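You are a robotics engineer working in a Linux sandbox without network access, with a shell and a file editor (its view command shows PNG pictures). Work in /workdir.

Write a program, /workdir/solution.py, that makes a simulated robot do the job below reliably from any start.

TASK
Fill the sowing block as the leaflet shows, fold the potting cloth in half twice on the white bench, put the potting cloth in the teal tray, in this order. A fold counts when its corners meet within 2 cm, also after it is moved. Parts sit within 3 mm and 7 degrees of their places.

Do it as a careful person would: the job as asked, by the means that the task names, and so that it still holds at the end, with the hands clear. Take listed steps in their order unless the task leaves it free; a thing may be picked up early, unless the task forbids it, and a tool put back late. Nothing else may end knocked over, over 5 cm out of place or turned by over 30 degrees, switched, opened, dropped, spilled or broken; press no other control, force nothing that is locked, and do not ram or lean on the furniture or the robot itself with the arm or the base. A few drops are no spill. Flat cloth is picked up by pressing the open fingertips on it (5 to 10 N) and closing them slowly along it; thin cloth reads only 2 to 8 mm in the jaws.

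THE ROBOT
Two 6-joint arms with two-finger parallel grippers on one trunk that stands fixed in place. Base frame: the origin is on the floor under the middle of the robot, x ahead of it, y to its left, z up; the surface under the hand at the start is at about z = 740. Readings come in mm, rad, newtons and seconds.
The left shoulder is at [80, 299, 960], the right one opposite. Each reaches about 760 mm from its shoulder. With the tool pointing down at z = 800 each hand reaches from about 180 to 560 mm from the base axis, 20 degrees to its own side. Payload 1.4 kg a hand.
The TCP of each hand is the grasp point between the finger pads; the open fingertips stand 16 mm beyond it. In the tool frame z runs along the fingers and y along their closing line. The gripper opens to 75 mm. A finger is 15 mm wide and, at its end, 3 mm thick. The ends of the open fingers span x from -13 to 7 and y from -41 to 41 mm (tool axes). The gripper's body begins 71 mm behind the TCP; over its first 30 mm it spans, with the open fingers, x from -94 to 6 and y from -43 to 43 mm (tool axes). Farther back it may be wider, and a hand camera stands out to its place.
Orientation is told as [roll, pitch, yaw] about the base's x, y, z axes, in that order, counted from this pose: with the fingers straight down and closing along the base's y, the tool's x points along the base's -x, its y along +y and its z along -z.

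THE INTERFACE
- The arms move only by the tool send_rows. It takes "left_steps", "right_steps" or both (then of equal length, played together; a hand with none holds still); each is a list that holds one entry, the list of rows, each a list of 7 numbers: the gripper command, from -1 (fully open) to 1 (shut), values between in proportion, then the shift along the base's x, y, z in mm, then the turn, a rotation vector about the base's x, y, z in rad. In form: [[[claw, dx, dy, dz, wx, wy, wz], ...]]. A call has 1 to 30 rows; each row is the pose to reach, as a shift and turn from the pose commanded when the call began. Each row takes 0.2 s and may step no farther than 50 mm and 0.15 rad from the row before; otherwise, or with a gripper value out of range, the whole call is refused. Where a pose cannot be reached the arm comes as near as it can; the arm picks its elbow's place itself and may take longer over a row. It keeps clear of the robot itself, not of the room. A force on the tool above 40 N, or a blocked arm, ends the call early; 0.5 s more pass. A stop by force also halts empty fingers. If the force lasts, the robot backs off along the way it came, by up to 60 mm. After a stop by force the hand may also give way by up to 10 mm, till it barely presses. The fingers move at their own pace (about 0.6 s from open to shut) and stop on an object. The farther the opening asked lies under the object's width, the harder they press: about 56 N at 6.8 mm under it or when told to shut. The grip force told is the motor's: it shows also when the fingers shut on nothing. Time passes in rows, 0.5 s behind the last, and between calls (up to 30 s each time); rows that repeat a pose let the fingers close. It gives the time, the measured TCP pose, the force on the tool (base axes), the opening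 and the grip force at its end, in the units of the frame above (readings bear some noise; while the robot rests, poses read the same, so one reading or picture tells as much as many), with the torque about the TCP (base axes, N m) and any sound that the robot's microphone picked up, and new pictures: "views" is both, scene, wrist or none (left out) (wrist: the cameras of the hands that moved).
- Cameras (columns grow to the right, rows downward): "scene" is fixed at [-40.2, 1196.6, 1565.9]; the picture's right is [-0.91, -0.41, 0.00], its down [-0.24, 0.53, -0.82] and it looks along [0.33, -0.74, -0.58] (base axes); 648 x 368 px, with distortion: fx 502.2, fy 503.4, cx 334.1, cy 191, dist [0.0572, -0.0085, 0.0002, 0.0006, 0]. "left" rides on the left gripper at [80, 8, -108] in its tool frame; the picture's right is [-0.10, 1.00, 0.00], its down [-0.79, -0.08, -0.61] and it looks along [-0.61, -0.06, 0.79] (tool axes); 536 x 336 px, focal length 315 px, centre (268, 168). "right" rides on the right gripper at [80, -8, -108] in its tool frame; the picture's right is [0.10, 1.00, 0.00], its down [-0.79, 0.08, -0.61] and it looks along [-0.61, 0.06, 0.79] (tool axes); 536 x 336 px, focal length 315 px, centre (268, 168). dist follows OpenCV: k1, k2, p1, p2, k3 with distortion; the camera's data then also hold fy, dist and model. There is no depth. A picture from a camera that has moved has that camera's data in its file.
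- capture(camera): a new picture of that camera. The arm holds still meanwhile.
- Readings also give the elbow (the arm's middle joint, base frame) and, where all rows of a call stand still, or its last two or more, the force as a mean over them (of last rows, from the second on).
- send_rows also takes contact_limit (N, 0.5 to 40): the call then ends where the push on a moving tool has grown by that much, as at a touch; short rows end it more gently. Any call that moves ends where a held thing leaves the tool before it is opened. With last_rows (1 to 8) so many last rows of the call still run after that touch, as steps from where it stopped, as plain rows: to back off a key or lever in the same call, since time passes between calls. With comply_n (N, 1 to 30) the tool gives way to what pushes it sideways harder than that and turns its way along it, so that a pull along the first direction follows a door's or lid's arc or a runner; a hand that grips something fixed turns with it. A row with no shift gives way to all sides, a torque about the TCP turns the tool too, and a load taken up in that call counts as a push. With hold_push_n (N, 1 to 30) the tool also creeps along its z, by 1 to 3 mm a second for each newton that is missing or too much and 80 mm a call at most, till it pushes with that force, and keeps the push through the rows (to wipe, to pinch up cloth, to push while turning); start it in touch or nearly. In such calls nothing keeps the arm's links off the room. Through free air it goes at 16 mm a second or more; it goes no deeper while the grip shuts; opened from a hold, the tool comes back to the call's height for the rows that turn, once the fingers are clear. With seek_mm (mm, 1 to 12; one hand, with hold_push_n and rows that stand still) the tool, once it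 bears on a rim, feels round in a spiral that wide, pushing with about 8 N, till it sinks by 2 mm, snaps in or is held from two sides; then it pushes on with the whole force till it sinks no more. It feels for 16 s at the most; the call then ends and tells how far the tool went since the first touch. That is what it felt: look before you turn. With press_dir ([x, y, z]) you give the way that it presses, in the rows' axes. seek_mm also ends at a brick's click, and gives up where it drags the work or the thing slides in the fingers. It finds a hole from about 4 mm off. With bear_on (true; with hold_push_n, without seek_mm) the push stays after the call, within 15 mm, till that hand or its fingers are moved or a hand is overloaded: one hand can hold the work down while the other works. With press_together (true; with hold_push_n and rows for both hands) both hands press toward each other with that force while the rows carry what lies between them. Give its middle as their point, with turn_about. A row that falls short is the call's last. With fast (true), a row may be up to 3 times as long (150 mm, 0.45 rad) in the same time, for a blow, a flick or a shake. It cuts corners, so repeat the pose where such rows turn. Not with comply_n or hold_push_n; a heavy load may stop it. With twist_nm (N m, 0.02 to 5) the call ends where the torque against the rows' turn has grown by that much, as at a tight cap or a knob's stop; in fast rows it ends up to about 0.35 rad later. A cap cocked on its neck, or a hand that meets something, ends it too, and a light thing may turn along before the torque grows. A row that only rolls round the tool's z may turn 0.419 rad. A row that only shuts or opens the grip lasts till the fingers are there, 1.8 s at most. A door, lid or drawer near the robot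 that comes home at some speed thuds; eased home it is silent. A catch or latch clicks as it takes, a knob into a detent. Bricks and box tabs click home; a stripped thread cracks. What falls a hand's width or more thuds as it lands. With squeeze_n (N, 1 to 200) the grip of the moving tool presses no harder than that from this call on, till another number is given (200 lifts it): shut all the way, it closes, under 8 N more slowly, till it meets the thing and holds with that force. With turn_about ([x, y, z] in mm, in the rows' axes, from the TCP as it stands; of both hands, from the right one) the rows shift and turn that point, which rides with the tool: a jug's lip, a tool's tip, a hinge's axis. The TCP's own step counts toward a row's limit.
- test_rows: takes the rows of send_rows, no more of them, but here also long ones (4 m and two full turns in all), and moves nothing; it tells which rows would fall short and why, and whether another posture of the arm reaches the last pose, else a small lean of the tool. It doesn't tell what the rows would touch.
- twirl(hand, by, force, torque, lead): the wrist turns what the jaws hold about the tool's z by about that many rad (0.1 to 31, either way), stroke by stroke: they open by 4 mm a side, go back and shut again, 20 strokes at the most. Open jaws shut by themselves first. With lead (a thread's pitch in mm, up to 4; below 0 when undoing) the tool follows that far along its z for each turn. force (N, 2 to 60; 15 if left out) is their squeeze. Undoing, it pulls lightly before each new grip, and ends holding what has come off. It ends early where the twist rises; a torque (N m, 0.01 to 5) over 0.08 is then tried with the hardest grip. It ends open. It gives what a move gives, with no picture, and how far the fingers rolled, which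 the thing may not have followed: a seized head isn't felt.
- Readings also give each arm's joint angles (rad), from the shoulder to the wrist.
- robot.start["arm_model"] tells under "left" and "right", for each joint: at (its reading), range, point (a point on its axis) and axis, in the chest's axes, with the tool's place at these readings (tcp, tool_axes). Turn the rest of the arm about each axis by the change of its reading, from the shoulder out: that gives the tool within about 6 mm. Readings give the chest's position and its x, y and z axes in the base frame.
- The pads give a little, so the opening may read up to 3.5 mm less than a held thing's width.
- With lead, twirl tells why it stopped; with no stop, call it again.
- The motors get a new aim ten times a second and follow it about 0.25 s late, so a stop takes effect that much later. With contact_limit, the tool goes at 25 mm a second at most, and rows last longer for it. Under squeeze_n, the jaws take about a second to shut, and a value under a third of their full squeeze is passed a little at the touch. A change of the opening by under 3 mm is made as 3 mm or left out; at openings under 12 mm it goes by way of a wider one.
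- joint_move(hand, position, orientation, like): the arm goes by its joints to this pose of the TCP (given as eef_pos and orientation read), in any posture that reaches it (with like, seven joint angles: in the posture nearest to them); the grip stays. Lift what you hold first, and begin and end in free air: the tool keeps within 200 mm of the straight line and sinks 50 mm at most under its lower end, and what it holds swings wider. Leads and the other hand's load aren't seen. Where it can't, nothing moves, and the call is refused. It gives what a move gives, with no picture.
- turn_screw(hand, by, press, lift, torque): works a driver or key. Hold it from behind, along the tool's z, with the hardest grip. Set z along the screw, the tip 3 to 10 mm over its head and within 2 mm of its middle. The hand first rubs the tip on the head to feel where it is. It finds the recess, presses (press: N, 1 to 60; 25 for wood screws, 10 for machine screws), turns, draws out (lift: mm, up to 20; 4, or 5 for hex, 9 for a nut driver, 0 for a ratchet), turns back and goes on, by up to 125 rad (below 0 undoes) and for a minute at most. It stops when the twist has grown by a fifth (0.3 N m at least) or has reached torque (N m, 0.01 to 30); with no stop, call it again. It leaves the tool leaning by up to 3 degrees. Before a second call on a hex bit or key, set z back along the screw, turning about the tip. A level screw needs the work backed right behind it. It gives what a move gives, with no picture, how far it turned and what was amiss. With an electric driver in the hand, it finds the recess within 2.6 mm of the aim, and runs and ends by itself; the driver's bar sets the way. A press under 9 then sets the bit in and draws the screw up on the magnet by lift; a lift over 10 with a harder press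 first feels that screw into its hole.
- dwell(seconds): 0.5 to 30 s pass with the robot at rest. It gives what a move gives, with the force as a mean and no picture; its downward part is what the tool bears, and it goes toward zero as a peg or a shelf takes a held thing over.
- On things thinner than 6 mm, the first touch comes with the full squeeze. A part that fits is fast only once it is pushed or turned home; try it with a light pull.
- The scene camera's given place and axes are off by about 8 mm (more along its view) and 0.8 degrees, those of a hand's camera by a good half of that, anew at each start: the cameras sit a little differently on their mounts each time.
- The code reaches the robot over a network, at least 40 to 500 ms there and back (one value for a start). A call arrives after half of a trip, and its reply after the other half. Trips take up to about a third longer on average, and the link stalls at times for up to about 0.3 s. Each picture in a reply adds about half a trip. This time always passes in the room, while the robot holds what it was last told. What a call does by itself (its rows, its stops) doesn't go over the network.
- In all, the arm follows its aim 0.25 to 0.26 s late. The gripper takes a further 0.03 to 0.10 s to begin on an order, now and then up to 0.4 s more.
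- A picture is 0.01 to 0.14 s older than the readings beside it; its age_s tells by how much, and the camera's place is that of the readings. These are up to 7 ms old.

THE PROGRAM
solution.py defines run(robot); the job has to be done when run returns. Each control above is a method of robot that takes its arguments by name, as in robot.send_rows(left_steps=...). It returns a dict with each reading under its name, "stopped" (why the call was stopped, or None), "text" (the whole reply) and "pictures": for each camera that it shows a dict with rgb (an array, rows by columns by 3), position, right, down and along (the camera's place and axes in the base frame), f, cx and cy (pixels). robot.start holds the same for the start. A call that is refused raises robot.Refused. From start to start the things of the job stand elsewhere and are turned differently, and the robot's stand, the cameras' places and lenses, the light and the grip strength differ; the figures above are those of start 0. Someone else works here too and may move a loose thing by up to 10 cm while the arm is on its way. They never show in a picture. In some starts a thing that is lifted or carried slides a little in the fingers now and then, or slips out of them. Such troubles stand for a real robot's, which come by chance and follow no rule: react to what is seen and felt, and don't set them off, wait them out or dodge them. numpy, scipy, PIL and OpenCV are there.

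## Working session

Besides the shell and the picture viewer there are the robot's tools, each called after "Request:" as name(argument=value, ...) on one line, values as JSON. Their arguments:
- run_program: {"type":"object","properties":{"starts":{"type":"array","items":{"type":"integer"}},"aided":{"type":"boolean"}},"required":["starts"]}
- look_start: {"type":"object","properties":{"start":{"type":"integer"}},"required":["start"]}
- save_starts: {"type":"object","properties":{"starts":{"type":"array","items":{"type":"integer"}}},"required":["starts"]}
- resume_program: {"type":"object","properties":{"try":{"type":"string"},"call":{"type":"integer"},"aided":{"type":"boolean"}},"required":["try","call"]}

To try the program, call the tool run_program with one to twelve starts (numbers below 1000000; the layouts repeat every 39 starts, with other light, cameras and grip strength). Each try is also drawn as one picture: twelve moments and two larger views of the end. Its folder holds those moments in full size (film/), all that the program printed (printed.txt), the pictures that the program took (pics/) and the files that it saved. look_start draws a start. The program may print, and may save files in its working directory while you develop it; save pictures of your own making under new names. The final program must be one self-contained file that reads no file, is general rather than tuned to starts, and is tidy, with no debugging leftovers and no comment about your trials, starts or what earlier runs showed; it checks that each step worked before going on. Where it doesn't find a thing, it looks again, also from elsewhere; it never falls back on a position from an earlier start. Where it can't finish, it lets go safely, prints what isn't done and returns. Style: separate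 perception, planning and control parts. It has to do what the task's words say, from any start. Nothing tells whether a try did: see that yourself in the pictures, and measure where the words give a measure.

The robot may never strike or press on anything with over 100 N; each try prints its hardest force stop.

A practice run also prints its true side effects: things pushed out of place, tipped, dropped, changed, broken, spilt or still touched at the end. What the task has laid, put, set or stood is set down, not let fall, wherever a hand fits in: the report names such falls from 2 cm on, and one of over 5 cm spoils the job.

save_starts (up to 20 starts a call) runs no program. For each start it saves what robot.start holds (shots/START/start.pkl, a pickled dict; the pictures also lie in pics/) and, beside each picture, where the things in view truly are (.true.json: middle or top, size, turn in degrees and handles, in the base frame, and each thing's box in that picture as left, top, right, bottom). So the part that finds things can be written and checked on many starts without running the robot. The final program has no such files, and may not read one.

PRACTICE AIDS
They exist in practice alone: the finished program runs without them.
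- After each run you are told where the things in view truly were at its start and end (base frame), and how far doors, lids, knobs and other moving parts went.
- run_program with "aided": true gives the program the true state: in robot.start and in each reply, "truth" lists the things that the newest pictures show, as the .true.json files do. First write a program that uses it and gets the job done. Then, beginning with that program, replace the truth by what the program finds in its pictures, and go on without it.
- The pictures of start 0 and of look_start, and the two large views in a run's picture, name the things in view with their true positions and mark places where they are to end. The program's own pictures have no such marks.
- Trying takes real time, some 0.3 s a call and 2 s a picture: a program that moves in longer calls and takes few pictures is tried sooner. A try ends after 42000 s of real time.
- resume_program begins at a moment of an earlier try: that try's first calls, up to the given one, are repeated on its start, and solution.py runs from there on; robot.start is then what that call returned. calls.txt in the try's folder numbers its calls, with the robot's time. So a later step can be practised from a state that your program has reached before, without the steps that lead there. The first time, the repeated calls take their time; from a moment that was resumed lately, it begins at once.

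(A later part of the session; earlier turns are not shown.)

```bash
cd /workdir; cat src/60_control.py src/64_press.py src/76_watch.py
```

```text
# ======================================================================================================
# Control
# ======================================================================================================

class Arm:
    """One arm's readings and commands. The command leads the wanted joints by the lag that friction causes.

    The load is a list of hulls in the tool frame.
    """

    FRICTION = np.array([1.5, 4.0, 2.0, 0.7, 1.0, 1.2]) / 1000
    STIFFNESS = np.array([80.0, 80.0, 80.0, 12.0, 12.0, 12.0]) * 1000

    def __init__(self, start, side):
        self.side, self.rig = side, Rig(start, side)
        self.kinematics = self.rig.kinematics
        self.touching = True
        self.read(start)
        self.take_stock()
        self.opening, self.load = self.gap, []

    def read(self, reply):
        self.joints = self.kinematics.inverse(read_pose(reply, self.side))
        self.gap = reply[self.side + "_finger_gap"]
        self.force = np.array(reply[self.side + "_contact_force"])
        if not self.touching:
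            self.lag = self.command - self.joints

    def take_stock(self):
        """Go on from where the arm stands, as the robot does after a call that ended early."""
        self.command, self.lag, self.drift = self.joints, np.zeros(6), np.zeros(6)

    @property
    def pose(self):
        return self.rig.tool(self.joints)

    @property
    def balls(self):
        return arm_balls(self.kinematics, self.joints)

    @property
    def wanted(self):
        return self.command - self.lag

    @property
    def goal(self):
        return self.rig.tool(self.wanted)

    def bearing(self, joints, force):
        """How far the soft joints must be led past their values for the fingertips to press down with a force."""
        def height(values):
            return apply(self.kinematics.forward(values), Hand.TIP * UP)[..., 2]

        return force * (height(joints)[..., None] - height(joints[..., None, :] + 1e-4 * np.eye(6))) / 1e-4 / self.STIFFNESS

    def rows(self, commands, gaps):
        origin = self.kinematics.forward(self.command)
        return [[float(np.clip(1 - 2 * gap / Hand.OPEN, -1, 1)), *map(float, twist_between(origin, pose))]
                for pose, gap in zip(self.kinematics.forward(commands), gaps)]


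class Body:
    """Moves the arms and takes their pictures."""

    def __init__(self, robot):
        self.robot = robot
        self.left, self.right = self.arms = Arm(robot.start, "left"), Arm(robot.start, "right")

    def other(self, arm):
        return self.right if arm is self.left else self.left

    def read(self, reply):
        for arm in self.arms:
            arm.read(reply)
        return reply

    @staticmethod
    def in_rows(ways):
        """The ways at one length, with joint values put in where a step is too long for a row."""
        count = max(len(way) for way in ways.values())
        full = np.array([np.r_[[arm.wanted], way, np.repeat(way[-1:], count - len(way), 0)] for arm, way in ways.items()])
        poses = np.array([arm.kinematics.forward(way) for arm, way in zip(ways, full)])
        steps = twist_between(poses[:, :-1].reshape(-1, 4, 4), poses[:, 1:].reshape(-1, 4, 4)).reshape(len(ways), count, 2, 3)
        parts = (np.linalg.norm(steps, axis=3) / [44, 0.135]).max((0, 2)).astype(int) + 1
        full = np.concatenate([np.linspace(full[:, k], full[:, k + 1], part + 1)[1:] for k, part in enumerate(parts)])
        return {arm: full[:, k] for k, arm in enumerate(ways)}, len(full)

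    def play(self, ways, gaps=None, rest=0, touching=False, **options):
        """Lead arms through wanted joint values while their fingers go evenly to new gaps.

        Tells whether all rows ran. In free air the lag is measured anew at the end.
        """
        ways, count = self.in_rows(ways)
        tracks = {}
        for arm, way in ways.items():
            way = np.r_[way, np.repeat(way[-1:], rest, 0)]
            ahead = way[np.minimum(np.arange(len(way)) + 1, len(way) - 1)] - np.r_[[arm.wanted], way[:-1]]
            lags = []
            for step in ahead:
                drift = np.where(np.abs(step) > 0.0004, np.sign(step), arm.drift)
                arm.lag, arm.drift = arm.lag + arm.FRICTION * (drift - arm.drift), drift
                lags.append(arm.lag)
            gap = (gaps or {}).get(arm, arm.opening)
            tracks[arm] = way + lags, np.interp(np.arange(1, len(way) + 1), [0, count], [arm.opening, gap])
        for first in range(0, count + rest, 30):
            part = {arm: (commands[first:first + 30], widths[first:first + 30]) for arm, (commands, widths) in tracks.items()}
            steps = {arm.side + "_steps": [arm.rows(*part[arm])] for arm in part}
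            reply = self.robot.send_rows(views="none", **steps, **options)
            for arm, (commands, widths) in part.items():
                arm.command, arm.opening, arm.touching = commands[-1], widths[-1], touching
            self.read(reply)
            if reply["stopped"] or "out of reach" in reply["text"]:
                for arm in part:
                    arm.take_stock()
                return False
        return True

    def allows(self, arm, poses):
        """Whether the robot finds these tool poses within its reach and clear of itself."""
        rows = arm.rows(arm.rig.joints_for(poses), [arm.opening] * len(poses))
        return "short" not in self.robot.test_rows(**{arm.side + "_steps": [rows]})["text"]

    def follow_all(self, courses, step=30.0, gaps=None, **options):
        """Move tools in straight lines through equally many poses each, in step with each other."""
        stops = np.array([[arm.goal, *poses] for arm, poses in courses.items()])
        lines = np.concatenate([poses_between(stops[:, k], stops[:, k + 1], step) for k in range(stops.shape[1] - 1)])
        return self.play({arm: arm.rig.joints_for(lines[:, k]) for k, arm in enumerate(courses)}, gaps, **options)

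    def follow(self, arm, poses, step=30.0, **options):
        return self.follow_all({arm: poses}, step, **options)

    def travel(self, arm, joints, gap=None):
        """Go from one raised posture to another."""
        if np.abs(joints - arm.wanted).max() < 0.02 and gap in (None, arm.opening):
            return True
        way = high_way(arm.kinematics, arm.wanted, joints, arm.load, self.other(arm).balls)
        return self.play({arm: way}, None if gap is None else {arm: gap}, rest=1)

    def settle(self, arm, pose, point, across=0.6, upright=2.0, tries=6):
        """Correct the arm till a point that rides with the tool is where the pose puts it; tells whether it is.

        Small level misses are left to the wrist, whose friction throws the tool off least.
        """
        for _ in range(tries):
            miss = apply(arm.pose, point) - apply(pose, point)
            say('   settle',miss,twist_between(pose,arm.pose)[3:]/DEG)  # DEV
            if np.hypot(*miss[:2]) < across and abs(miss[2]) < upright:
                return True
            steps = np.eye(6)[3:5] * 0.001
            slopes = (apply(arm.rig.tool(arm.joints + steps), point) - apply(arm.pose, point)).T
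            turns = np.linalg.solve(slopes[:2], -0.85 * miss[:2])
            if abs(miss[2] + slopes[2] @ turns) < upright and np.abs(turns).max() < 25:
                self.play({arm: (arm.wanted + turns @ steps)[None]}, rest=1)
            else:
                self.follow(arm, [nudged(arm.pose, 0.8 * twist_between(arm.pose, pose))], 3.0, rest=1)
        return False

    def grip(self, arm, gap, force=200):
        """Open or shut the fingers, and tell the gap that they reach."""
        self.play({arm: arm.wanted[None]}, {arm: gap}, rest=1, touching=True, squeeze_n=force)
        return arm.gap

    def look(self, arm):
        """A picture taken at rest."""
        for _ in range(3):
            before = arm.pose
            self.read(self.robot.dwell(seconds=0.5))
            if np.abs(twist_between(before, arm.pose) * [1, 1, 1, 150, 150, 150]).max() < 1.0:
                break
        other = [centre + radius * grid_of(*[[-1, 1]] * 3) for centre, radius in zip(*self.other(arm).balls)]
        return View(self.robot.capture(camera=arm.side)["pictures"][arm.side], arm.rig, arm.joints, arm.gap, arm.load, other)


class Press:
    """Fingertips that bear on cloth with a set force, from tool poses on it."""

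    NARROW, SQUEEZE, JAMMED = 18.0, 7.0, 6.3

    def __init__(self, body, tools, force):
        self.body, self.force = body, force
        self.joints = {arm: arm.rig.joints_for(tool) for arm, tool in tools.items()}
        self.bear(force, rest=2)

    @classmethod
    def onto(cls, body, tools, force):
        """Come straight down to the tool poses first."""
        above = {arm: shifted(tool, 10 * UP) for arm, tool in tools.items()}
        body.follow_all({arm: [tool] for arm, tool in above.items()}, 10, rest=1)
        for arm, tool in above.items():
            body.settle(arm, tool, Hand.TIP * UP, 1.0, 4)
        body.follow_all({arm: [tool] for arm, tool in tools.items()}, 6, touching=True)
        return cls(body, tools, force)

    def bear(self, force, gaps=None, rest=0):
        ways = {arm: np.linspace(arm.wanted, joints + arm.bearing(joints, force), 6)[1:] for arm, joints in self.joints.items()}
        self.body.play(ways, gaps, rest, touching=True)

    def slide(self, arm, tools, gap=None):
        """Take the cloth along through closely spaced tool poses."""
        way = arm.rig.joints_for(tools)
        way += self.joints[arm] - way[0]
        done = self.body.play({arm: way + arm.bearing(way, self.force)}, None if gap is None else {arm: gap}, rest=2, touching=True)
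        self.joints[arm] = way[-1] if done else arm.joints
        return done

    def close(self, courses, gaps):
        """Bring the fingers slowly to new gaps; courses give each arm's tool poses for a list of gaps.

        The cloth shifts in the fingers as it buckles, which may end a call; then they go on.
        """
        for _ in range(4):
            count = max(1, int(max(abs(arm.opening - gap) for arm, gap in gaps.items()) / 4))
            ways = {arm: arm.rig.joints_for(courses[arm](np.linspace(arm.opening, gap, count + 1)[1:])) for arm, gap in gaps.items()}
            done = self.body.play({arm: way + arm.bearing(way, self.force) for arm, way in ways.items()}, gaps, 3, True, squeeze_n=200)
            self.joints.update({arm: arm.rig.joints_for(courses[arm]([gap if done else arm.gap]))[0] for arm, gap in gaps.items()})
            if done:
                break
            self.bear(self.force, {arm: arm.gap for arm in gaps}, rest=1)

    def pinch_up(self, courses=None):
        """Push up a ridge between the fingers, stop pressing and shut them gently.

        Cloth that is still pinned under a fingertip would jump out of the shutting jaws and throw up a wrinkle.
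        """
        standing = {arm: lambda gaps, tool=arm.rig.tool(joints): np.tile(tool, (len(gaps), 1, 1)) for arm, joints in self.joints.items()}
        self.close(courses or standing, dict.fromkeys(self.joints, self.NARROW))
        self.ease()
        for _ in range(3):
            if self.body.play({arm: arm.wanted[None] for arm in self.joints}, dict.fromkeys(self.joints, 0.0), 3, True, squeeze_n=self.SQUEEZE):
                break
        say('  pinch',[a.gap for a in self.joints])  # DEV

    def pinch(self, courses):
        """Shut the fingers on the cloth and stop pressing. Jaws that a crosswise piece of it holds apart let go of that and shut again."""
        self.close(courses, dict.fromkeys(courses, 0.0))
        for _ in range(3):
            jammed = [arm for arm in courses if arm.gap > self.JAMMED]
            say('  pinch',[a.gap for a in courses])  # DEV
            if not jammed:
                break
            for gap in (24.0, 0.0):
                self.close(courses, dict.fromkeys(jammed, gap))
        self.ease()

    def ease(self):
        """Stop pressing, and stay over the spot where friction has held the fingertips."""
        for arm, joints in self.joints.items():
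            tool = arm.rig.tool(joints)
            self.joints[arm] = arm.rig.joints_for(shifted(tool, (apply(arm.pose, Hand.TIP * UP) - apply(tool, Hand.TIP * UP)) * [1, 1, 0]))
        self.bear(0.0)


class Watch:
    """Keeps track of the cloth, the tray and the bench's front edge with the right camera."""

    AREA = grid_of(np.arange(190, 760, 30), np.arange(-620, 200, 30), [BENCH])

    def __init__(self, workplace):
        self.workplace, self.body, self.arm = workplace, workplace.body, workplace.right
        self.edge, self.tray = TRUNK_HALF[0], None

    @property
    def site(self):
        return Site(self.edge, self.workplace.block, self.tray.frame @ pose_of((BENCH - Cloth.TOP) * UP))

    def chart(self, views, height=Cloth.TOP + 1):
        block = apply(self.workplace.block, Block.hull())
        return Chart([(view, self.workplace.usable(view) * view.free_of([block, *view.other])) for view in views], height)

    def look_over(self, points, count, taken=()):
        workplace, arm = self.workplace, self.arm
        workplace.park(workplace.left)
        postures = workplace.lookouts[arm].covering(points, 0.0, count, [view.joints for view in taken], steep=1.0)
        return [workplace.look_from(arm, joints) for joints in shortest_tour(arm.joints, postures)]

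    def search(self, name, find, points, views, needed):
        """Look till enough of an outline is seen: around where it was last, or else all over the bench."""
        for _ in range(4):
            views += self.look_over(points, 3, views)
            trace = find(views)
            say('  search',name,trace and (place_of(trace.frame)/[1,1,DEG],trace.seen,round(trace.misfit,1)))  # DEV
            if trace is not None and trace.seen >= needed:
                return trace
            points = self.AREA if trace is None else trace.points
        if trace is None or trace.seen < 0.5:
            raise Failure(f"the {name} was not found")
        return trace

    def find_tray(self, views=()):
        def find(views):
            chart = self.chart(views, Tray.RIM)
            return chart.find(chart.teal, Tray.OUTER, self.edge)

        self.tray = self.search("teal tray", find, self.AREA if self.tray is None else self.tray.points, list(views), 0.7)

    def find_cloth(self, outline, frame):
        """The cloth, which is expected in this shape and near this frame."""
        def find(views):
            chart = self.chart(views)
            self.last=chart  # DEV
            return chart.find(chart.cloth, outline, self.edge, None if outline is Cloth.OPEN else heading(frame[:3, 0]))

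        return self.search("potting cloth", find, apply(frame, outline.points * 1.15), [], 0.85)

    def survey(self):
        """Find the edge and the tray; gives the open cloth."""
        views = self.look_over(self.AREA, 4)
        views += self.look_over(self.AREA[(self.AREA[:, 0] < 380) & (self.AREA[:, 1] > -400)], 2, views)
        self.edge = self.chart(views).front_edge()
        self.find_tray(views)
        chart = self.chart(views)
        cloth = chart.find(chart.cloth, Cloth.OPEN, self.edge)
        return self.find_cloth(Cloth.OPEN, frame_at([450, 0], 0) if cloth is None else cloth.frame)

    def far_end(self, frame):
        """The frame at the open corner of the strip's far end, which is expected near this one, seen past the holding hands."""
        chart = self.chart([self.body.look(arm) for arm in self.body.arms])
        end = chart.fit(chart.cloth, Cloth.END, frame @ pose_of([*-Cloth.END.half, 0]))
        say('  far end',np.round(end.offsets))  # DEV
        if np.isnan(end.offsets[:10].reshape(2, 5)).sum(1).max() > 3:
            return frame
        hem, side = np.nan_to_num(end.offsets[[[3, 4], [5, 6]]]).mean(1)
        return end.frame @ pose_of([*Cloth.END.half + [hem, side], 0])

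    def unmoved(self, arms, cloth):
        """Whether the hovering hands' cameras show the cloth where it was traced. Raised folds hide what is behind them."""
        normals, height = cloth.outline.normals @ cloth.frame[:3, :3].T, cloth.outline.height
        verdicts = []
        for view in map(self.body.look, arms):
            chart, rays = self.chart([view]), cloth.points - view.camera[:3, 3]
            hidden = np.maximum((rays * normals).sum(1, keepdims=True), 0) * height / -rays[:, 2:]
            inside, outside = cloth.points - (9 + height / 3) * normals, cloth.points + (12 + hidden) * normals
            wrong = np.r_[chart.at(chart.bare, inside) > 0.5, chart.at(chart.cloth, outside) > 0.8]
            verdicts.extend(wrong[chart.at(chart.seen, np.r_[inside, outside]) > 0.99])
        say('  unmoved',sum(verdicts),len(verdicts))  # DEV
        return sum(verdicts) < max(3, 0.15 * len(verdicts))
```

```bash
cd /workdir; cat src/70_survey.py src/74_fill.py
```

```text
# ======================================================================================================
# The job
# ======================================================================================================

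class Workplace:
    """What is known of the things on the bench, and the looking that keeps it up to date."""

    def __init__(self, robot):
        self.body = Body(robot)
        self.left, self.right = self.body.arms
        self.lookouts = {arm: Lookouts(arm.rig) for arm in self.body.arms}
        self.block, self.places, self.seated = None, {}, []
        self.first_views = [View(robot.start["pictures"][arm.side], arm.rig, arm.joints, arm.gap) for arm in self.body.arms]

    def park(self, arm):
        side = np.sign(arm.kinematics.base[1])
        self.body.travel(arm, arm.kinematics.inverse(tool_pose([270, side * 520, 980], side * 0.5, 0.1)))

    def look_from(self, arm, joints, gap=0.0):
        self.body.travel(arm, joints, None if arm.load else gap)
        return self.body.look(arm)

    def fit_mounts(self):
        for arm, view in zip(self.body.arms, self.first_views):
            others = iter(self.lookouts[arm].covering(np.array([[400, arm.kinematics.base[1], BENCH]]), Hand.OPEN, 3))
            while not arm.rig.fit_mount(view):
                joints = next(others, None)
                if joints is None:
                    raise Failure(f"the {arm.side} camera does not show its fingers")
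                view = self.look_from(arm, joints, Hand.OPEN)

    def sight_block(self, view):
        """The empty block in a picture of a camera that may be some degrees off; None if it is not there."""
        def fits():
            if self.block is not None:
                yield align([(view, view.free)], Block.outline, self.block, spread_of(25, 4 * DEG), (9, 6, 4, 3, 2, 1.5))
                yaws = heading(self.block[:3, 0]) + np.arange(-12, 13, 3) * DEG
                for pitch in (0, 4, -4, 8, -8):
                    view.place(pitch * DEG)
                    yield find_block(view, lambda pose: view.free, self.block[:2, 3], 60, yaws)
            for pitch in (0, 5, -5):
                view.place(pitch * DEG)
                yield find_block(view, lambda pose: view.free, np.array([590, 330]), 240, np.arange(0, 180, 4) * DEG, (0, np.pi))

        return next((fit for fit in fits() if fit.support > 0.72 and fit.count > 200), None)

    def survey(self):
        """Find the block and calibrate both arms on it; gives the left camera's pictures."""
        self.fit_mounts()
        sightings, views = [], []

        def note(view):
            views.append(view)
            fit = self.sight_block(view)
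            if fit is not None:
                sightings.append(Sighting(view, fit, sightings[-1].stay if sightings else 0))
                self.block, misses = calibrate(sightings)
                if misses[-1] > 7 and len(sightings) > 1:
                    sightings[-1].stay += 1
                    self.block, misses = calibrate(sightings)
                say('block',round(fit.support,2),fit.count,'stay',sightings[-1].stay,'misses',misses.round(1))  # DEV

        self.park(self.right)
        area = grid_of(np.arange(450, 760, 40), np.arange(120, 600, 40), [Block.TOP])
        for joints in self.lookouts[self.left].covering(area, 0.0, 5):
            if self.block is None:
                note(self.look_from(self.left, joints))
        if self.block is None:
            raise Failure("the sowing block was not found")
        for arm in self.body.arms:
            taken = [arm.joints]
            while (missing := 7 - sum(sighting.rig is arm.rig for sighting in sightings)) > 0:
                if len(taken) > 20:
                    raise Failure(f"the {arm.side} camera does not recognise the sowing block")
                postures = self.lookouts[arm].spread(apply(self.block, np.r_[Block.HOLES, Block.CORNERS]), 0.0, missing, taken)
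                taken += postures
                for joints in shortest_tour(arm.joints, postures):
                    note(self.look_from(arm, joints))
            self.park(arm)
        self.sightings=sightings  # DEV
        for view in views:
            view.place()
        return [view for view in views if view.rig is self.left.rig]


    def obstacles(self, *without):
        places = {**self.places, **{part: seat_of(self.block, part) for part in self.seated}}
        return Obstacles(self.block, {part: pose for part, pose in places.items() if part not in without})

    def usable(self, view, part=None, before=None, block=None):
        """The pixels that neither the load nor another known part covers; with before, only parts nearer than that count."""
        eye = view.camera[:3, 3]
        reach = np.inf if before is None else np.linalg.norm(before - eye)
        places = {**self.places, **{other: seat_of(self.block if block is None else block, other) for other in self.seated}}
        hulls = [other.hull(pose) for other, pose in places.items() if other is not part and np.linalg.norm(pose[:3, 3] - eye) < reach]
        return view.free_of(hulls + [apply(view.tool, hull) for hull in view.load])

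    def find_part(self, part, views, fallen):
        """The best fit and its rating for a part that stands on the bench or, if fallen, stands or lies anywhere."""
        spots = grid_of(np.arange(165, 800, 5), np.arange(-120, 680, 5), [BENCH])
        on_block = Block.distance(apply(np.linalg.inv(self.block), spots + 10 * UP)) < 0
        spots[on_block, 2] = Block.TOP
        sights = [(view, self.usable(view, part)) for view in views]
        count = 10 if "milky" in part.materials else 4
        found = search_part(sights, part, pose_of(spots if fallen else spots[~on_block]), spread_of([5, 5, 0.5], 0.5 * DEG), count)
        if fallen and found[1] < 0.6:
            poses = np.concatenate([pose_of(spots[k % 2::2], about(2, k * np.pi / 12)) @ part.lying() for k in range(24)])
            lying = search_part(sights[-6:], part, poses, spread_of([5, 5, 2], 5 * DEG), count)
            found = max(found, lying, key=lambda entry: entry[1])
        say('found',part.name,found[0].pose[:3,3],found[0].pose[:3,2],round(found[1],2))  # DEV
        return found

    def look_over(self, points, count, taken=()):
        arm = self.left
        postures = self.lookouts[arm].covering(points, arm.gap if arm.load else 0.0, count, [view.joints for view in taken], arm.load)
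        return [self.look_from(arm, joints) for joints in shortest_tour(arm.joints, postures)]

    def look_for_parts(self, views=(), fallen=False, held=None):
        """Look the bench over till all loose parts are found, closer and from other sides where one is in doubt."""
        self.places, views = {}, list(views)
        area = grid_of(np.arange(170, 720, 30), np.arange(40, 620, 30), [BENCH + 40])
        views += self.look_over(area, 5, views)
        for needed in (0.56, 0.52, 0.47, 0.42):
            doubts = []
            for part in sorted(PARTS, key=lambda part: "milky" in part.materials):
                if part not in [*self.seated, *self.places, held]:
                    fit, rating = self.find_part(part, views, fallen or needed < 0.55)
                    if rating > needed:
                        self.places[part] = fit.pose
                    else:
                        doubts.append(part.hull(fit.pose))
            if not doubts:
                return
            views += self.look_over(area * [1, 1.25, 1] - [0, 130, 0], 3, views) + self.look_over(np.concatenate(doubts), 2, views)

    def look_for_block(self):
        """Find the block near where it was, with whatever sits in it."""
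        views = []
        for count in range(5):
            around = self.block[:3, 3] + level_shifts(120 + 20 * count, 30)
            views += self.look_over(around, 1, views)
            view = views[-1]
            yaws = heading(self.block[:3, 0]) + np.arange(-45, 46, 3) * DEG

            def usable_at(pose):
                return self.usable(view, block=pose_of([0, 0, 0]) if pose is None else pose)

            fit = align([(view, usable_at(self.block))], Block.outline, self.block, spread_of(5, DEG), (9, 6, 4, 3, 2, 1.5))
            if fit.support < 0.7:
                fit = find_block(view, usable_at, self.block[:2, 3], 140, yaws)
            say('block again',fit.pose[:3,3],round(fit.support,2),fit.count); mark(view,'block',Block.outline,fit.pose)  # DEV
            if fit.support > 0.7 and fit.count > 100:
                self.block = levelled(fit.pose)
                return views
        raise Failure("the sowing block was not found again")

    def check_seated(self):
        """Look at the block from three sides and strike off the parts that do not sit in their holes."""
        views = self.look_for_block()
        views += self.look_over(apply(self.block, Block.HOLES + 30 * UP), 3, views)
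        for part in list(self.seated):
            seat = seat_of(self.block, part)
            sights = [(view, self.usable(view, part, seat[:3, 3])) for view in views]
            fit, rating = fit_part(sights, part, seat, spread_of(2, DEG), Block.HOLE_DEPTH + 2)
            miss = twist_between(seat, fit.pose)
            say('seated',part.name,miss/[1,1,1,DEG,DEG,DEG],round(fit.support,2),round(rating,2))  # DEV
            if rating < 0.3 or np.linalg.norm(miss[:3]) > 6:
                self.seated.remove(part)
        return views

    def refit_part(self, part, view):
        """The part's pose in a close picture, or as known if too little of it shows; raises if it is not there."""
        pose = self.obstacles().places[part]
        usable = self.usable(view, part, pose[:3, 3])
        if shown_share(view, usable, part, pose) < 0.4:
            say('  refit',part.name,'hidden'); mark(view,'part',part.outline,pose,usable)  # DEV
            return pose
        sunk = (Block.HOLE_DEPTH + 2) * (part in self.seated)
        guess = snap(view, usable, lambda eye: part.outline(eye, sunk), pose, level_shifts(7, 0.5))[0]
        fit, rating = fit_part([(view, usable)], part, guess, spread_of([2, 2, 0.7], DEG if pose[2, 2] > 0.95 else 3 * DEG), sunk)
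        say('  refit',part.name,twist_between(pose,fit.pose)/[1,1,1,DEG,DEG,DEG],round(rating,2),round(fit.support,2),fit.count); mark(view,'part',part.outline,fit.pose,usable)  # DEV
        if fit.support < 0.42 or rating < 0.22:
            raise Failure(f"the {part.name} is not where it was")
        upright = fit.pose[2, 2] > np.cos(2 * DEG)
        return pose_of(fit.pose[:3, 3]) if upright else fit.pose

    def refit_block(self, view):
        """The block's pose in a close picture, which also updates its place; raises if it is not where it was."""
        usable = self.usable(view)
        fit = align([(view, usable)], Block.outline, self.block, spread_of([2, 2, 0.4], np.array([0.15, 0.15, 0.5]) * DEG), (9, 6, 4, 3, 2, 1.5))
        say('  block',twist_between(self.block,fit.pose)/[1,1,1,DEG,DEG,DEG],round(fit.support,2),fit.count); mark(view,'block',Block.outline,fit.pose,usable)  # DEV
        if fit.support < 0.5:
            raise Failure("the block is not where it was")
        self.block = levelled(fit.pose)
        return fit.pose


class Filling:
    """Puts the parts into the block with the left hand."""

    SQUEEZE = 35.0
    AIMS = (0.0, 2.5, -2.5)

    def __init__(self, workplace):
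        self.workplace, self.body, self.arm = workplace, workplace.body, workplace.left
        self.part = self.gripped = self.held = self.aside_from = None
        self.misses = 0

    def router(self, part, *ignored):
        return Router(self.arm.rig, self.workplace.obstacles(part, *ignored), part)

    def allows(self, way):
        return self.body.allows(self.arm, way.poses[::-1])

    def plan_take(self, part):
        """The part to take and the way to it: the wanted one, or else a neighbour that stands in the way."""
        places = self.workplace.places
        if part not in places:
            raise Failure(f"the {part.name} was not found")
        self.aside_from = None
        for way in filter(self.allows, self.router(part).takes(places[part])):
            return part, way
        self.aside_from = places[part][:3, 3]
        near = sorted(set(places) - {part}, key=lambda other: np.linalg.norm(places[other][:3, 3] - self.aside_from))[:4]
        for other in sorted(near, key=lambda other: not any(self.router(part, other).takes(places[part]))):
            for way in filter(self.allows, self.router(other).takes(places[other], self.aside_from)):
                return other, way
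        raise Failure(f"the hand cannot get at the {part.name}")

    def look_at(self, points, way):
        """A picture of the points from the top of a way, or from near it."""
        arm = self.arm
        gap = arm.gap if arm.load else way.gap
        joints = self.workplace.lookouts[arm].near(points, gap, arm.rig.joints_for(way.poses[-1]), arm.load)
        return self.workplace.look_from(arm, joints, gap)

    def descend(self, poses):
        self.body.travel(self.arm, self.arm.rig.joints_for(poses[-1]))
        self.body.follow(self.arm, poses[-2::-1], 14.0, rest=1)

    def withdraw(self, poses):
        """Go up a way from the present height on."""
        above = poses[poses[:, 2, 3] > self.arm.pose[2, 3] + 2]
        if len(above):
            self.body.follow(self.arm, above, 14.0, rest=1)

    def note_hold(self, part, held):
        self.part, self.held = part, held
        self.arm.load = [part.hull(held)] if part else []

    def take(self, part, way):
        body, arm, workplace = self.body, self.arm, self.workplace
        planned = workplace.places[part]
        say('take',part.name,way.poses[0][:3,3],'yaw',round(heading(-way.poses[0][:3,0])/DEG),'slant',round(way.slant/DEG),'room',round(way.room),'gap',way.gap)  # DEV

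        def poses_after(view):
            workplace.places[part] = workplace.refit_part(part, view)
            return shifted(way.poses, apply(workplace.places[part], part.grip * UP) - apply(planned, part.grip * UP))

        poses = poses_after(self.look_at(part.hull(planned), way))
        try:
            self.descend(poses[3:])
            poses = poses_after(body.look(arm))
            body.follow(arm, poses[2::-1], 10.0, rest=1)
            body.settle(arm, poses[0], [0, 0, 0], 1.8, 3.0)
            gap = body.grip(arm, 0.0, self.SQUEEZE)
            if abs(gap - jaw_gap(part, part.grip) + 2) > 6:
                body.grip(arm, way.gap)
                raise Failure(f"the fingers missed the {part.name}")
            self.gripped = centred(np.linalg.inv(arm.pose) @ workplace.places.pop(part), part.grip)
            say('  gap',gap,'held',self.gripped[:3,3])  # DEV
            self.note_hold(part, self.gripped)
        finally:
            self.withdraw(poses)

    def check_hold(self, view):
        """Update how the part lies in the fingers; raises if it has left them."""
        part = self.part
        if view.gap < 8:
            self.note_hold(None, None)
            raise Failure(f"the {part.name} slipped out of the fingers")
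        self.note_hold(part, fit_held(view, part, self.gripped))
        change = twist_between(self.gripped, self.held)
        if np.linalg.norm(change[:3]) > 3.5 or abs(change[4]) > 4 * DEG:
            self.gripped = self.held
        view.load = self.arm.load

    def put(self):
        body, arm, workplace, part = self.body, self.arm, self.workplace, self.part
        self.check_hold(body.look(arm))
        router = self.router(part)
        place, way = next((put for put in router.puts(self.held, self.aside_from) if self.allows(put[1])), (None, None))
        if way is None:
            raise Failure(f"there is no place for the {part.name}")
        in_hole = place is router.seat
        say('put',part.name,in_hole,way.poses[0][:3,3],'yaw',round(heading(-way.poses[0][:3,0])/DEG),'slant',round(way.slant/DEG),'room',round(way.room))  # DEV
        aim = self.AIMS[self.misses % len(self.AIMS)] * unit(way.poses[0, :3, 0] * [1, 1, 0])

        def poses_after(view):
            self.check_hold(view)
            goal = shifted(seat_of(workplace.refit_block(view), part), aim) if in_hole else place
            return shifted(placing(way.poses[0], self.held, goal), way.poses[:, :3, 3] - way.poses[0, :3, 3])

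        sought = apply(workplace.block, np.r_[Block.HOLES, Block.CORNERS]) if in_hole else part.hull(place)
        poses = poses_after(self.look_at(sought, way))
        try:
            self.descend(poses[2:])
            poses = poses_after(body.look(arm))
            self.lower(poses, in_hole)
            body.grip(arm, way.gap)
            self.note_hold(None, None)
            self.misses = 0
            if in_hole:
                workplace.seated.append(part)
            else:
                workplace.places[part] = place
            self.withdraw(poses[:3])
            workplace.refit_part(part, body.look(arm))
        finally:
            self.withdraw(poses)

    def lower(self, poses, in_hole):
        """Set the held part down the last stretch of a way; raises if it stays on the hole's rim."""
        body, arm, foot = self.body, self.arm, self.held[:3, 3]

        def sinks(height, radius=0.0):
            goal = shifted(poses[0], height * UP)
            ring = shifted(goal, about(2, np.arange(9 if radius else 0) * np.pi / 4) @ [radius, 0, 0])
            body.follow(arm, [*ring, goal], 4.0, rest=1, touching=True)
            say('  down',height,radius,apply(arm.pose, foot) - apply(goal, foot),arm.force)  # DEV
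            return apply(arm.pose, foot)[2] - apply(goal, foot)[2] < 8.5

        if in_hole:
            body.settle(arm, shifted(poses[2], -2 * UP), foot, 0.8, 4.0)
        entered = not in_hole or any(sinks(6, radius) for radius in (0, 2.5, 5))
        if not (entered and sinks(-3)) and in_hole:
            self.misses += 1
            raise Failure(f"the {self.part.name} does not go into its hole")

    def review(self):
        """Find anew where everything is."""
        views = self.workplace.check_seated()
        self.workplace.look_for_parts(views, fallen=True, held=self.part)

    def run(self):
        """Seat the parts in the leaflet's order, and go over them again at the end."""
        workplace, troubles = self.workplace, 0
        for _ in range(60):
            wanted = [part for part in PARTS if part not in workplace.seated]
            if not wanted:
                self.review()
                if len(workplace.seated) == len(PARTS):
                    return
                continue
            try:
                misses = self.misses
                if self.part is None:
                    self.take(*self.plan_take(wanted[0]))
                self.put()
            except Failure as trouble:
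                say('TROUBLE',trouble)  # DEV
                troubles += 1
                if troubles > 12:
                    raise
                if self.misses == misses:
                    self.review()
        raise Failure("the block does not get full")
```

```bash
cd /workdir; cat dev/v1.py dev/cw.py dev/build.sh dev/devhead.py dev/x4.py
```

```text
V={n:dict(bite=b,lean=l) for n,b,l in ((2,12,40),(11,9,40),(12,12,40),(13,6,40),(16,6,40),(23,12,40),(55,9,40),(94,12,40),(133,9,40),(172,6,40),(211,9,40),(250,6,40))}
def vary(F,v):
    b=v['bite']; Haul.LEAN=v['lean']*DEG; g=Haul.GAP=42.; S=Haul.STATIONS=Haul.STATIONS.astype(float); S[:3,3]=g
    S[2,1]=b+6-g*np.cos(Haul.LEAN); S[:2,1]=S[2,1]-[25,20]; S[3,1]=b; S[4:,1]+=b-20
FARM={16:(309.1,319.4),55:(306.4,332.4),94:(301.1,256.2),133:(279.7,277.1),172:(293.9,264.8),211:(303.7,253.7),250:(324.6,272.0)}
ints=lambda a:' '.join('%d'%round(v) if v==v else '-' for v in np.ravel(a))
def setup(robot):
    global SHOT
    robot,W=begin(robot); F=Folding(W); T=robot.T; F.robot=robot
    F.number=next((k for k,v in FARM.items() if np.abs(np.array(robot.start['left_eef_pos'][:2])-v).max()<1.5),W.number)
    W.places={p:pose_of([*T[p.name]['centre'][:2],BENCH]) for p in PARTS if p.name in T}; init=Site.__init__
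    def site(s,*a):
        init(s,*a); s.boxes['block']=(s.boxes['block'][0],np.r_[Block.HALF,15]); s.boxes.update({p.name:(P,np.array([16,16,80])) for p,P in W.places.items() if P[1,3]<260})
    Site.__init__=site
    def shot(tag):
        W.body.read(robot.dwell(seconds=.5)); robot.capture(camera='scene'); t=T['potting cloth']; C=np.array(t['own_corners']); n=_CLOCK[0]
        if tag in('gathered','pinched','hang','laid','gripped','in','beak','under','over','press','push'):
            for a in W.body.arms: robot.capture(camera=a.side)
        say('SHOT',tag,n,' '.join('%d,%d,%d'%tuple(c-[0,0,740]) for c in C),'top',int(t['top_z']-740),'g',W.left.gap,W.right.gap)
        if tag in('start','slid','fold','tray'):
            c=F.cloth; D=apply(np.linalg.inv(c.frame),C)[:,:2]; kind={Cloth.OPEN:'O',Cloth.STRIP:'S',Cloth.PACKET:'P'}[c.outline]
            d=lambda i,j:np.linalg.norm(C[i]-C[j]); sp=0 if kind=='O' else max(d(0,3),d(1,2)) if kind=='S' else max(d(i,j) for i in range(4) for j in range(4))
            say('RESULT',kind,tag,round(sp),'at',ints(place_of(c.frame)/[1,1,DEG]),'|',' '.join('%d,%d'%tuple(np.round(p)) for p in D)); say('OFFS',kind,' | '.join(map(ints,c.offsets.reshape(4,5))))
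    SHOT=shot; return F
def run(robot):
    F=setup(robot); v=dict(V[F.number]); say('RESULT',v); vary(F,v)
    try: F.run()
    except Exception: say('RESULT FAILED',traceback.format_exc()[-300:]); SHOT('end')
#!/bin/bash
# build.sh [experiment.py] : dev build with recorder;  build.sh final : tidy build
cd /workdir
if [ "$1" = final ]; then cat src/*.py | grep -v '# DEV$' > solution.py; else
cat src/*.py dev/devhead.py > dev/lib.py
if [ -n "$1" ]; then (cd dev; cat lib.py cals.py "$@") > solution.py; else cat dev/lib.py dev/devrun.py > solution.py; fi; fi
python3 -m py_compile solution.py
import pickle, time, traceback
_TXT=open('log.txt','w'); _CLOCK=[0,0]; LIMIT=[1300]
def say(*a): print(f'[{_CLOCK[0]} {_CLOCK[1]:.0f}s]',*a,file=_TXT,flush=True)
np.set_printoptions(precision=2,suppress=True,linewidth=200)
class Recorder:
    def __init__(s,robot):
        s.robot=robot; s.start=robot.start; s.Refused=robot.Refused; s.f=open('log.pkl','wb'); pickle.dump(('start',{},robot.start),s.f); s.T={}; s.note(robot.start)
    def note(s,r):
        for t in r.get('truth',[]): s.T.setdefault(t['name'],{}).update(t)
    def __getattr__(s,n):
        def call(**k):
            r=getattr(s.robot,n)(**k); pickle.dump((n,k,r),s.f); s.f.flush(); _CLOCK[0]+=1; _CLOCK[1]=r.get('time_s',_CLOCK[1]); s.note(r); s.last=r
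            if _CLOCK[1]>LIMIT[0]: LIMIT[0]=1e9; raise TimeoutError('dev limit')
            if r.get('stopped') or (n=='send_rows' and 'out of reach' in r['text']): say('STOP',r['stopped'] or [l[:5]+l[l.find('(row'):] for l in r['text'].split(chr(10)) if 'out of reach' in l])
            return r
        return call
def mark(view,tag,outline=None,pose=None,usable=None,pts=()):
    im=(view.edges**2-8).clip(0,255)
    if usable is not None: im[usable<.5]=im[usable<.5]*[1,.75,1]+[20,0,20]
    im=im.clip(0,255).astype(np.uint8)
    if outline is not None: pts=apply(pose,outline(apply(np.linalg.inv(pose),view.camera[:3,3]))[0])
    for u in (view.project(np.array(pts))+.5 if len(pts) else ()):
        if 0<=u[0]<im.shape[1] and 0<=u[1]<im.shape[0]: im[int(u[1]),int(u[0])]=(0,255,255)
    cv2.imwrite(f'm{_CLOCK[0]:04d}_{tag}.jpg',np.ascontiguousarray(im[::-1,::-1,::-1]),[1,92])
SHOT=lambda tag:None
MODE=['H']
def run(robot):
    robot=Recorder(robot); t=time.time()
    W=Workplace(robot); views=W.survey()
    pickle.dump(dict(block=W.block,rigs={a.side:(a.rig.errors,a.rig.mount) for a in W.body.arms}),open('cal.pkl','wb'))
    try: W.look_for_parts(views); Filling(W).run(); say('DONE',time.time()-t)
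    except Exception: say('FAILED',traceback.format_exc())
    W.park(W.left)
```

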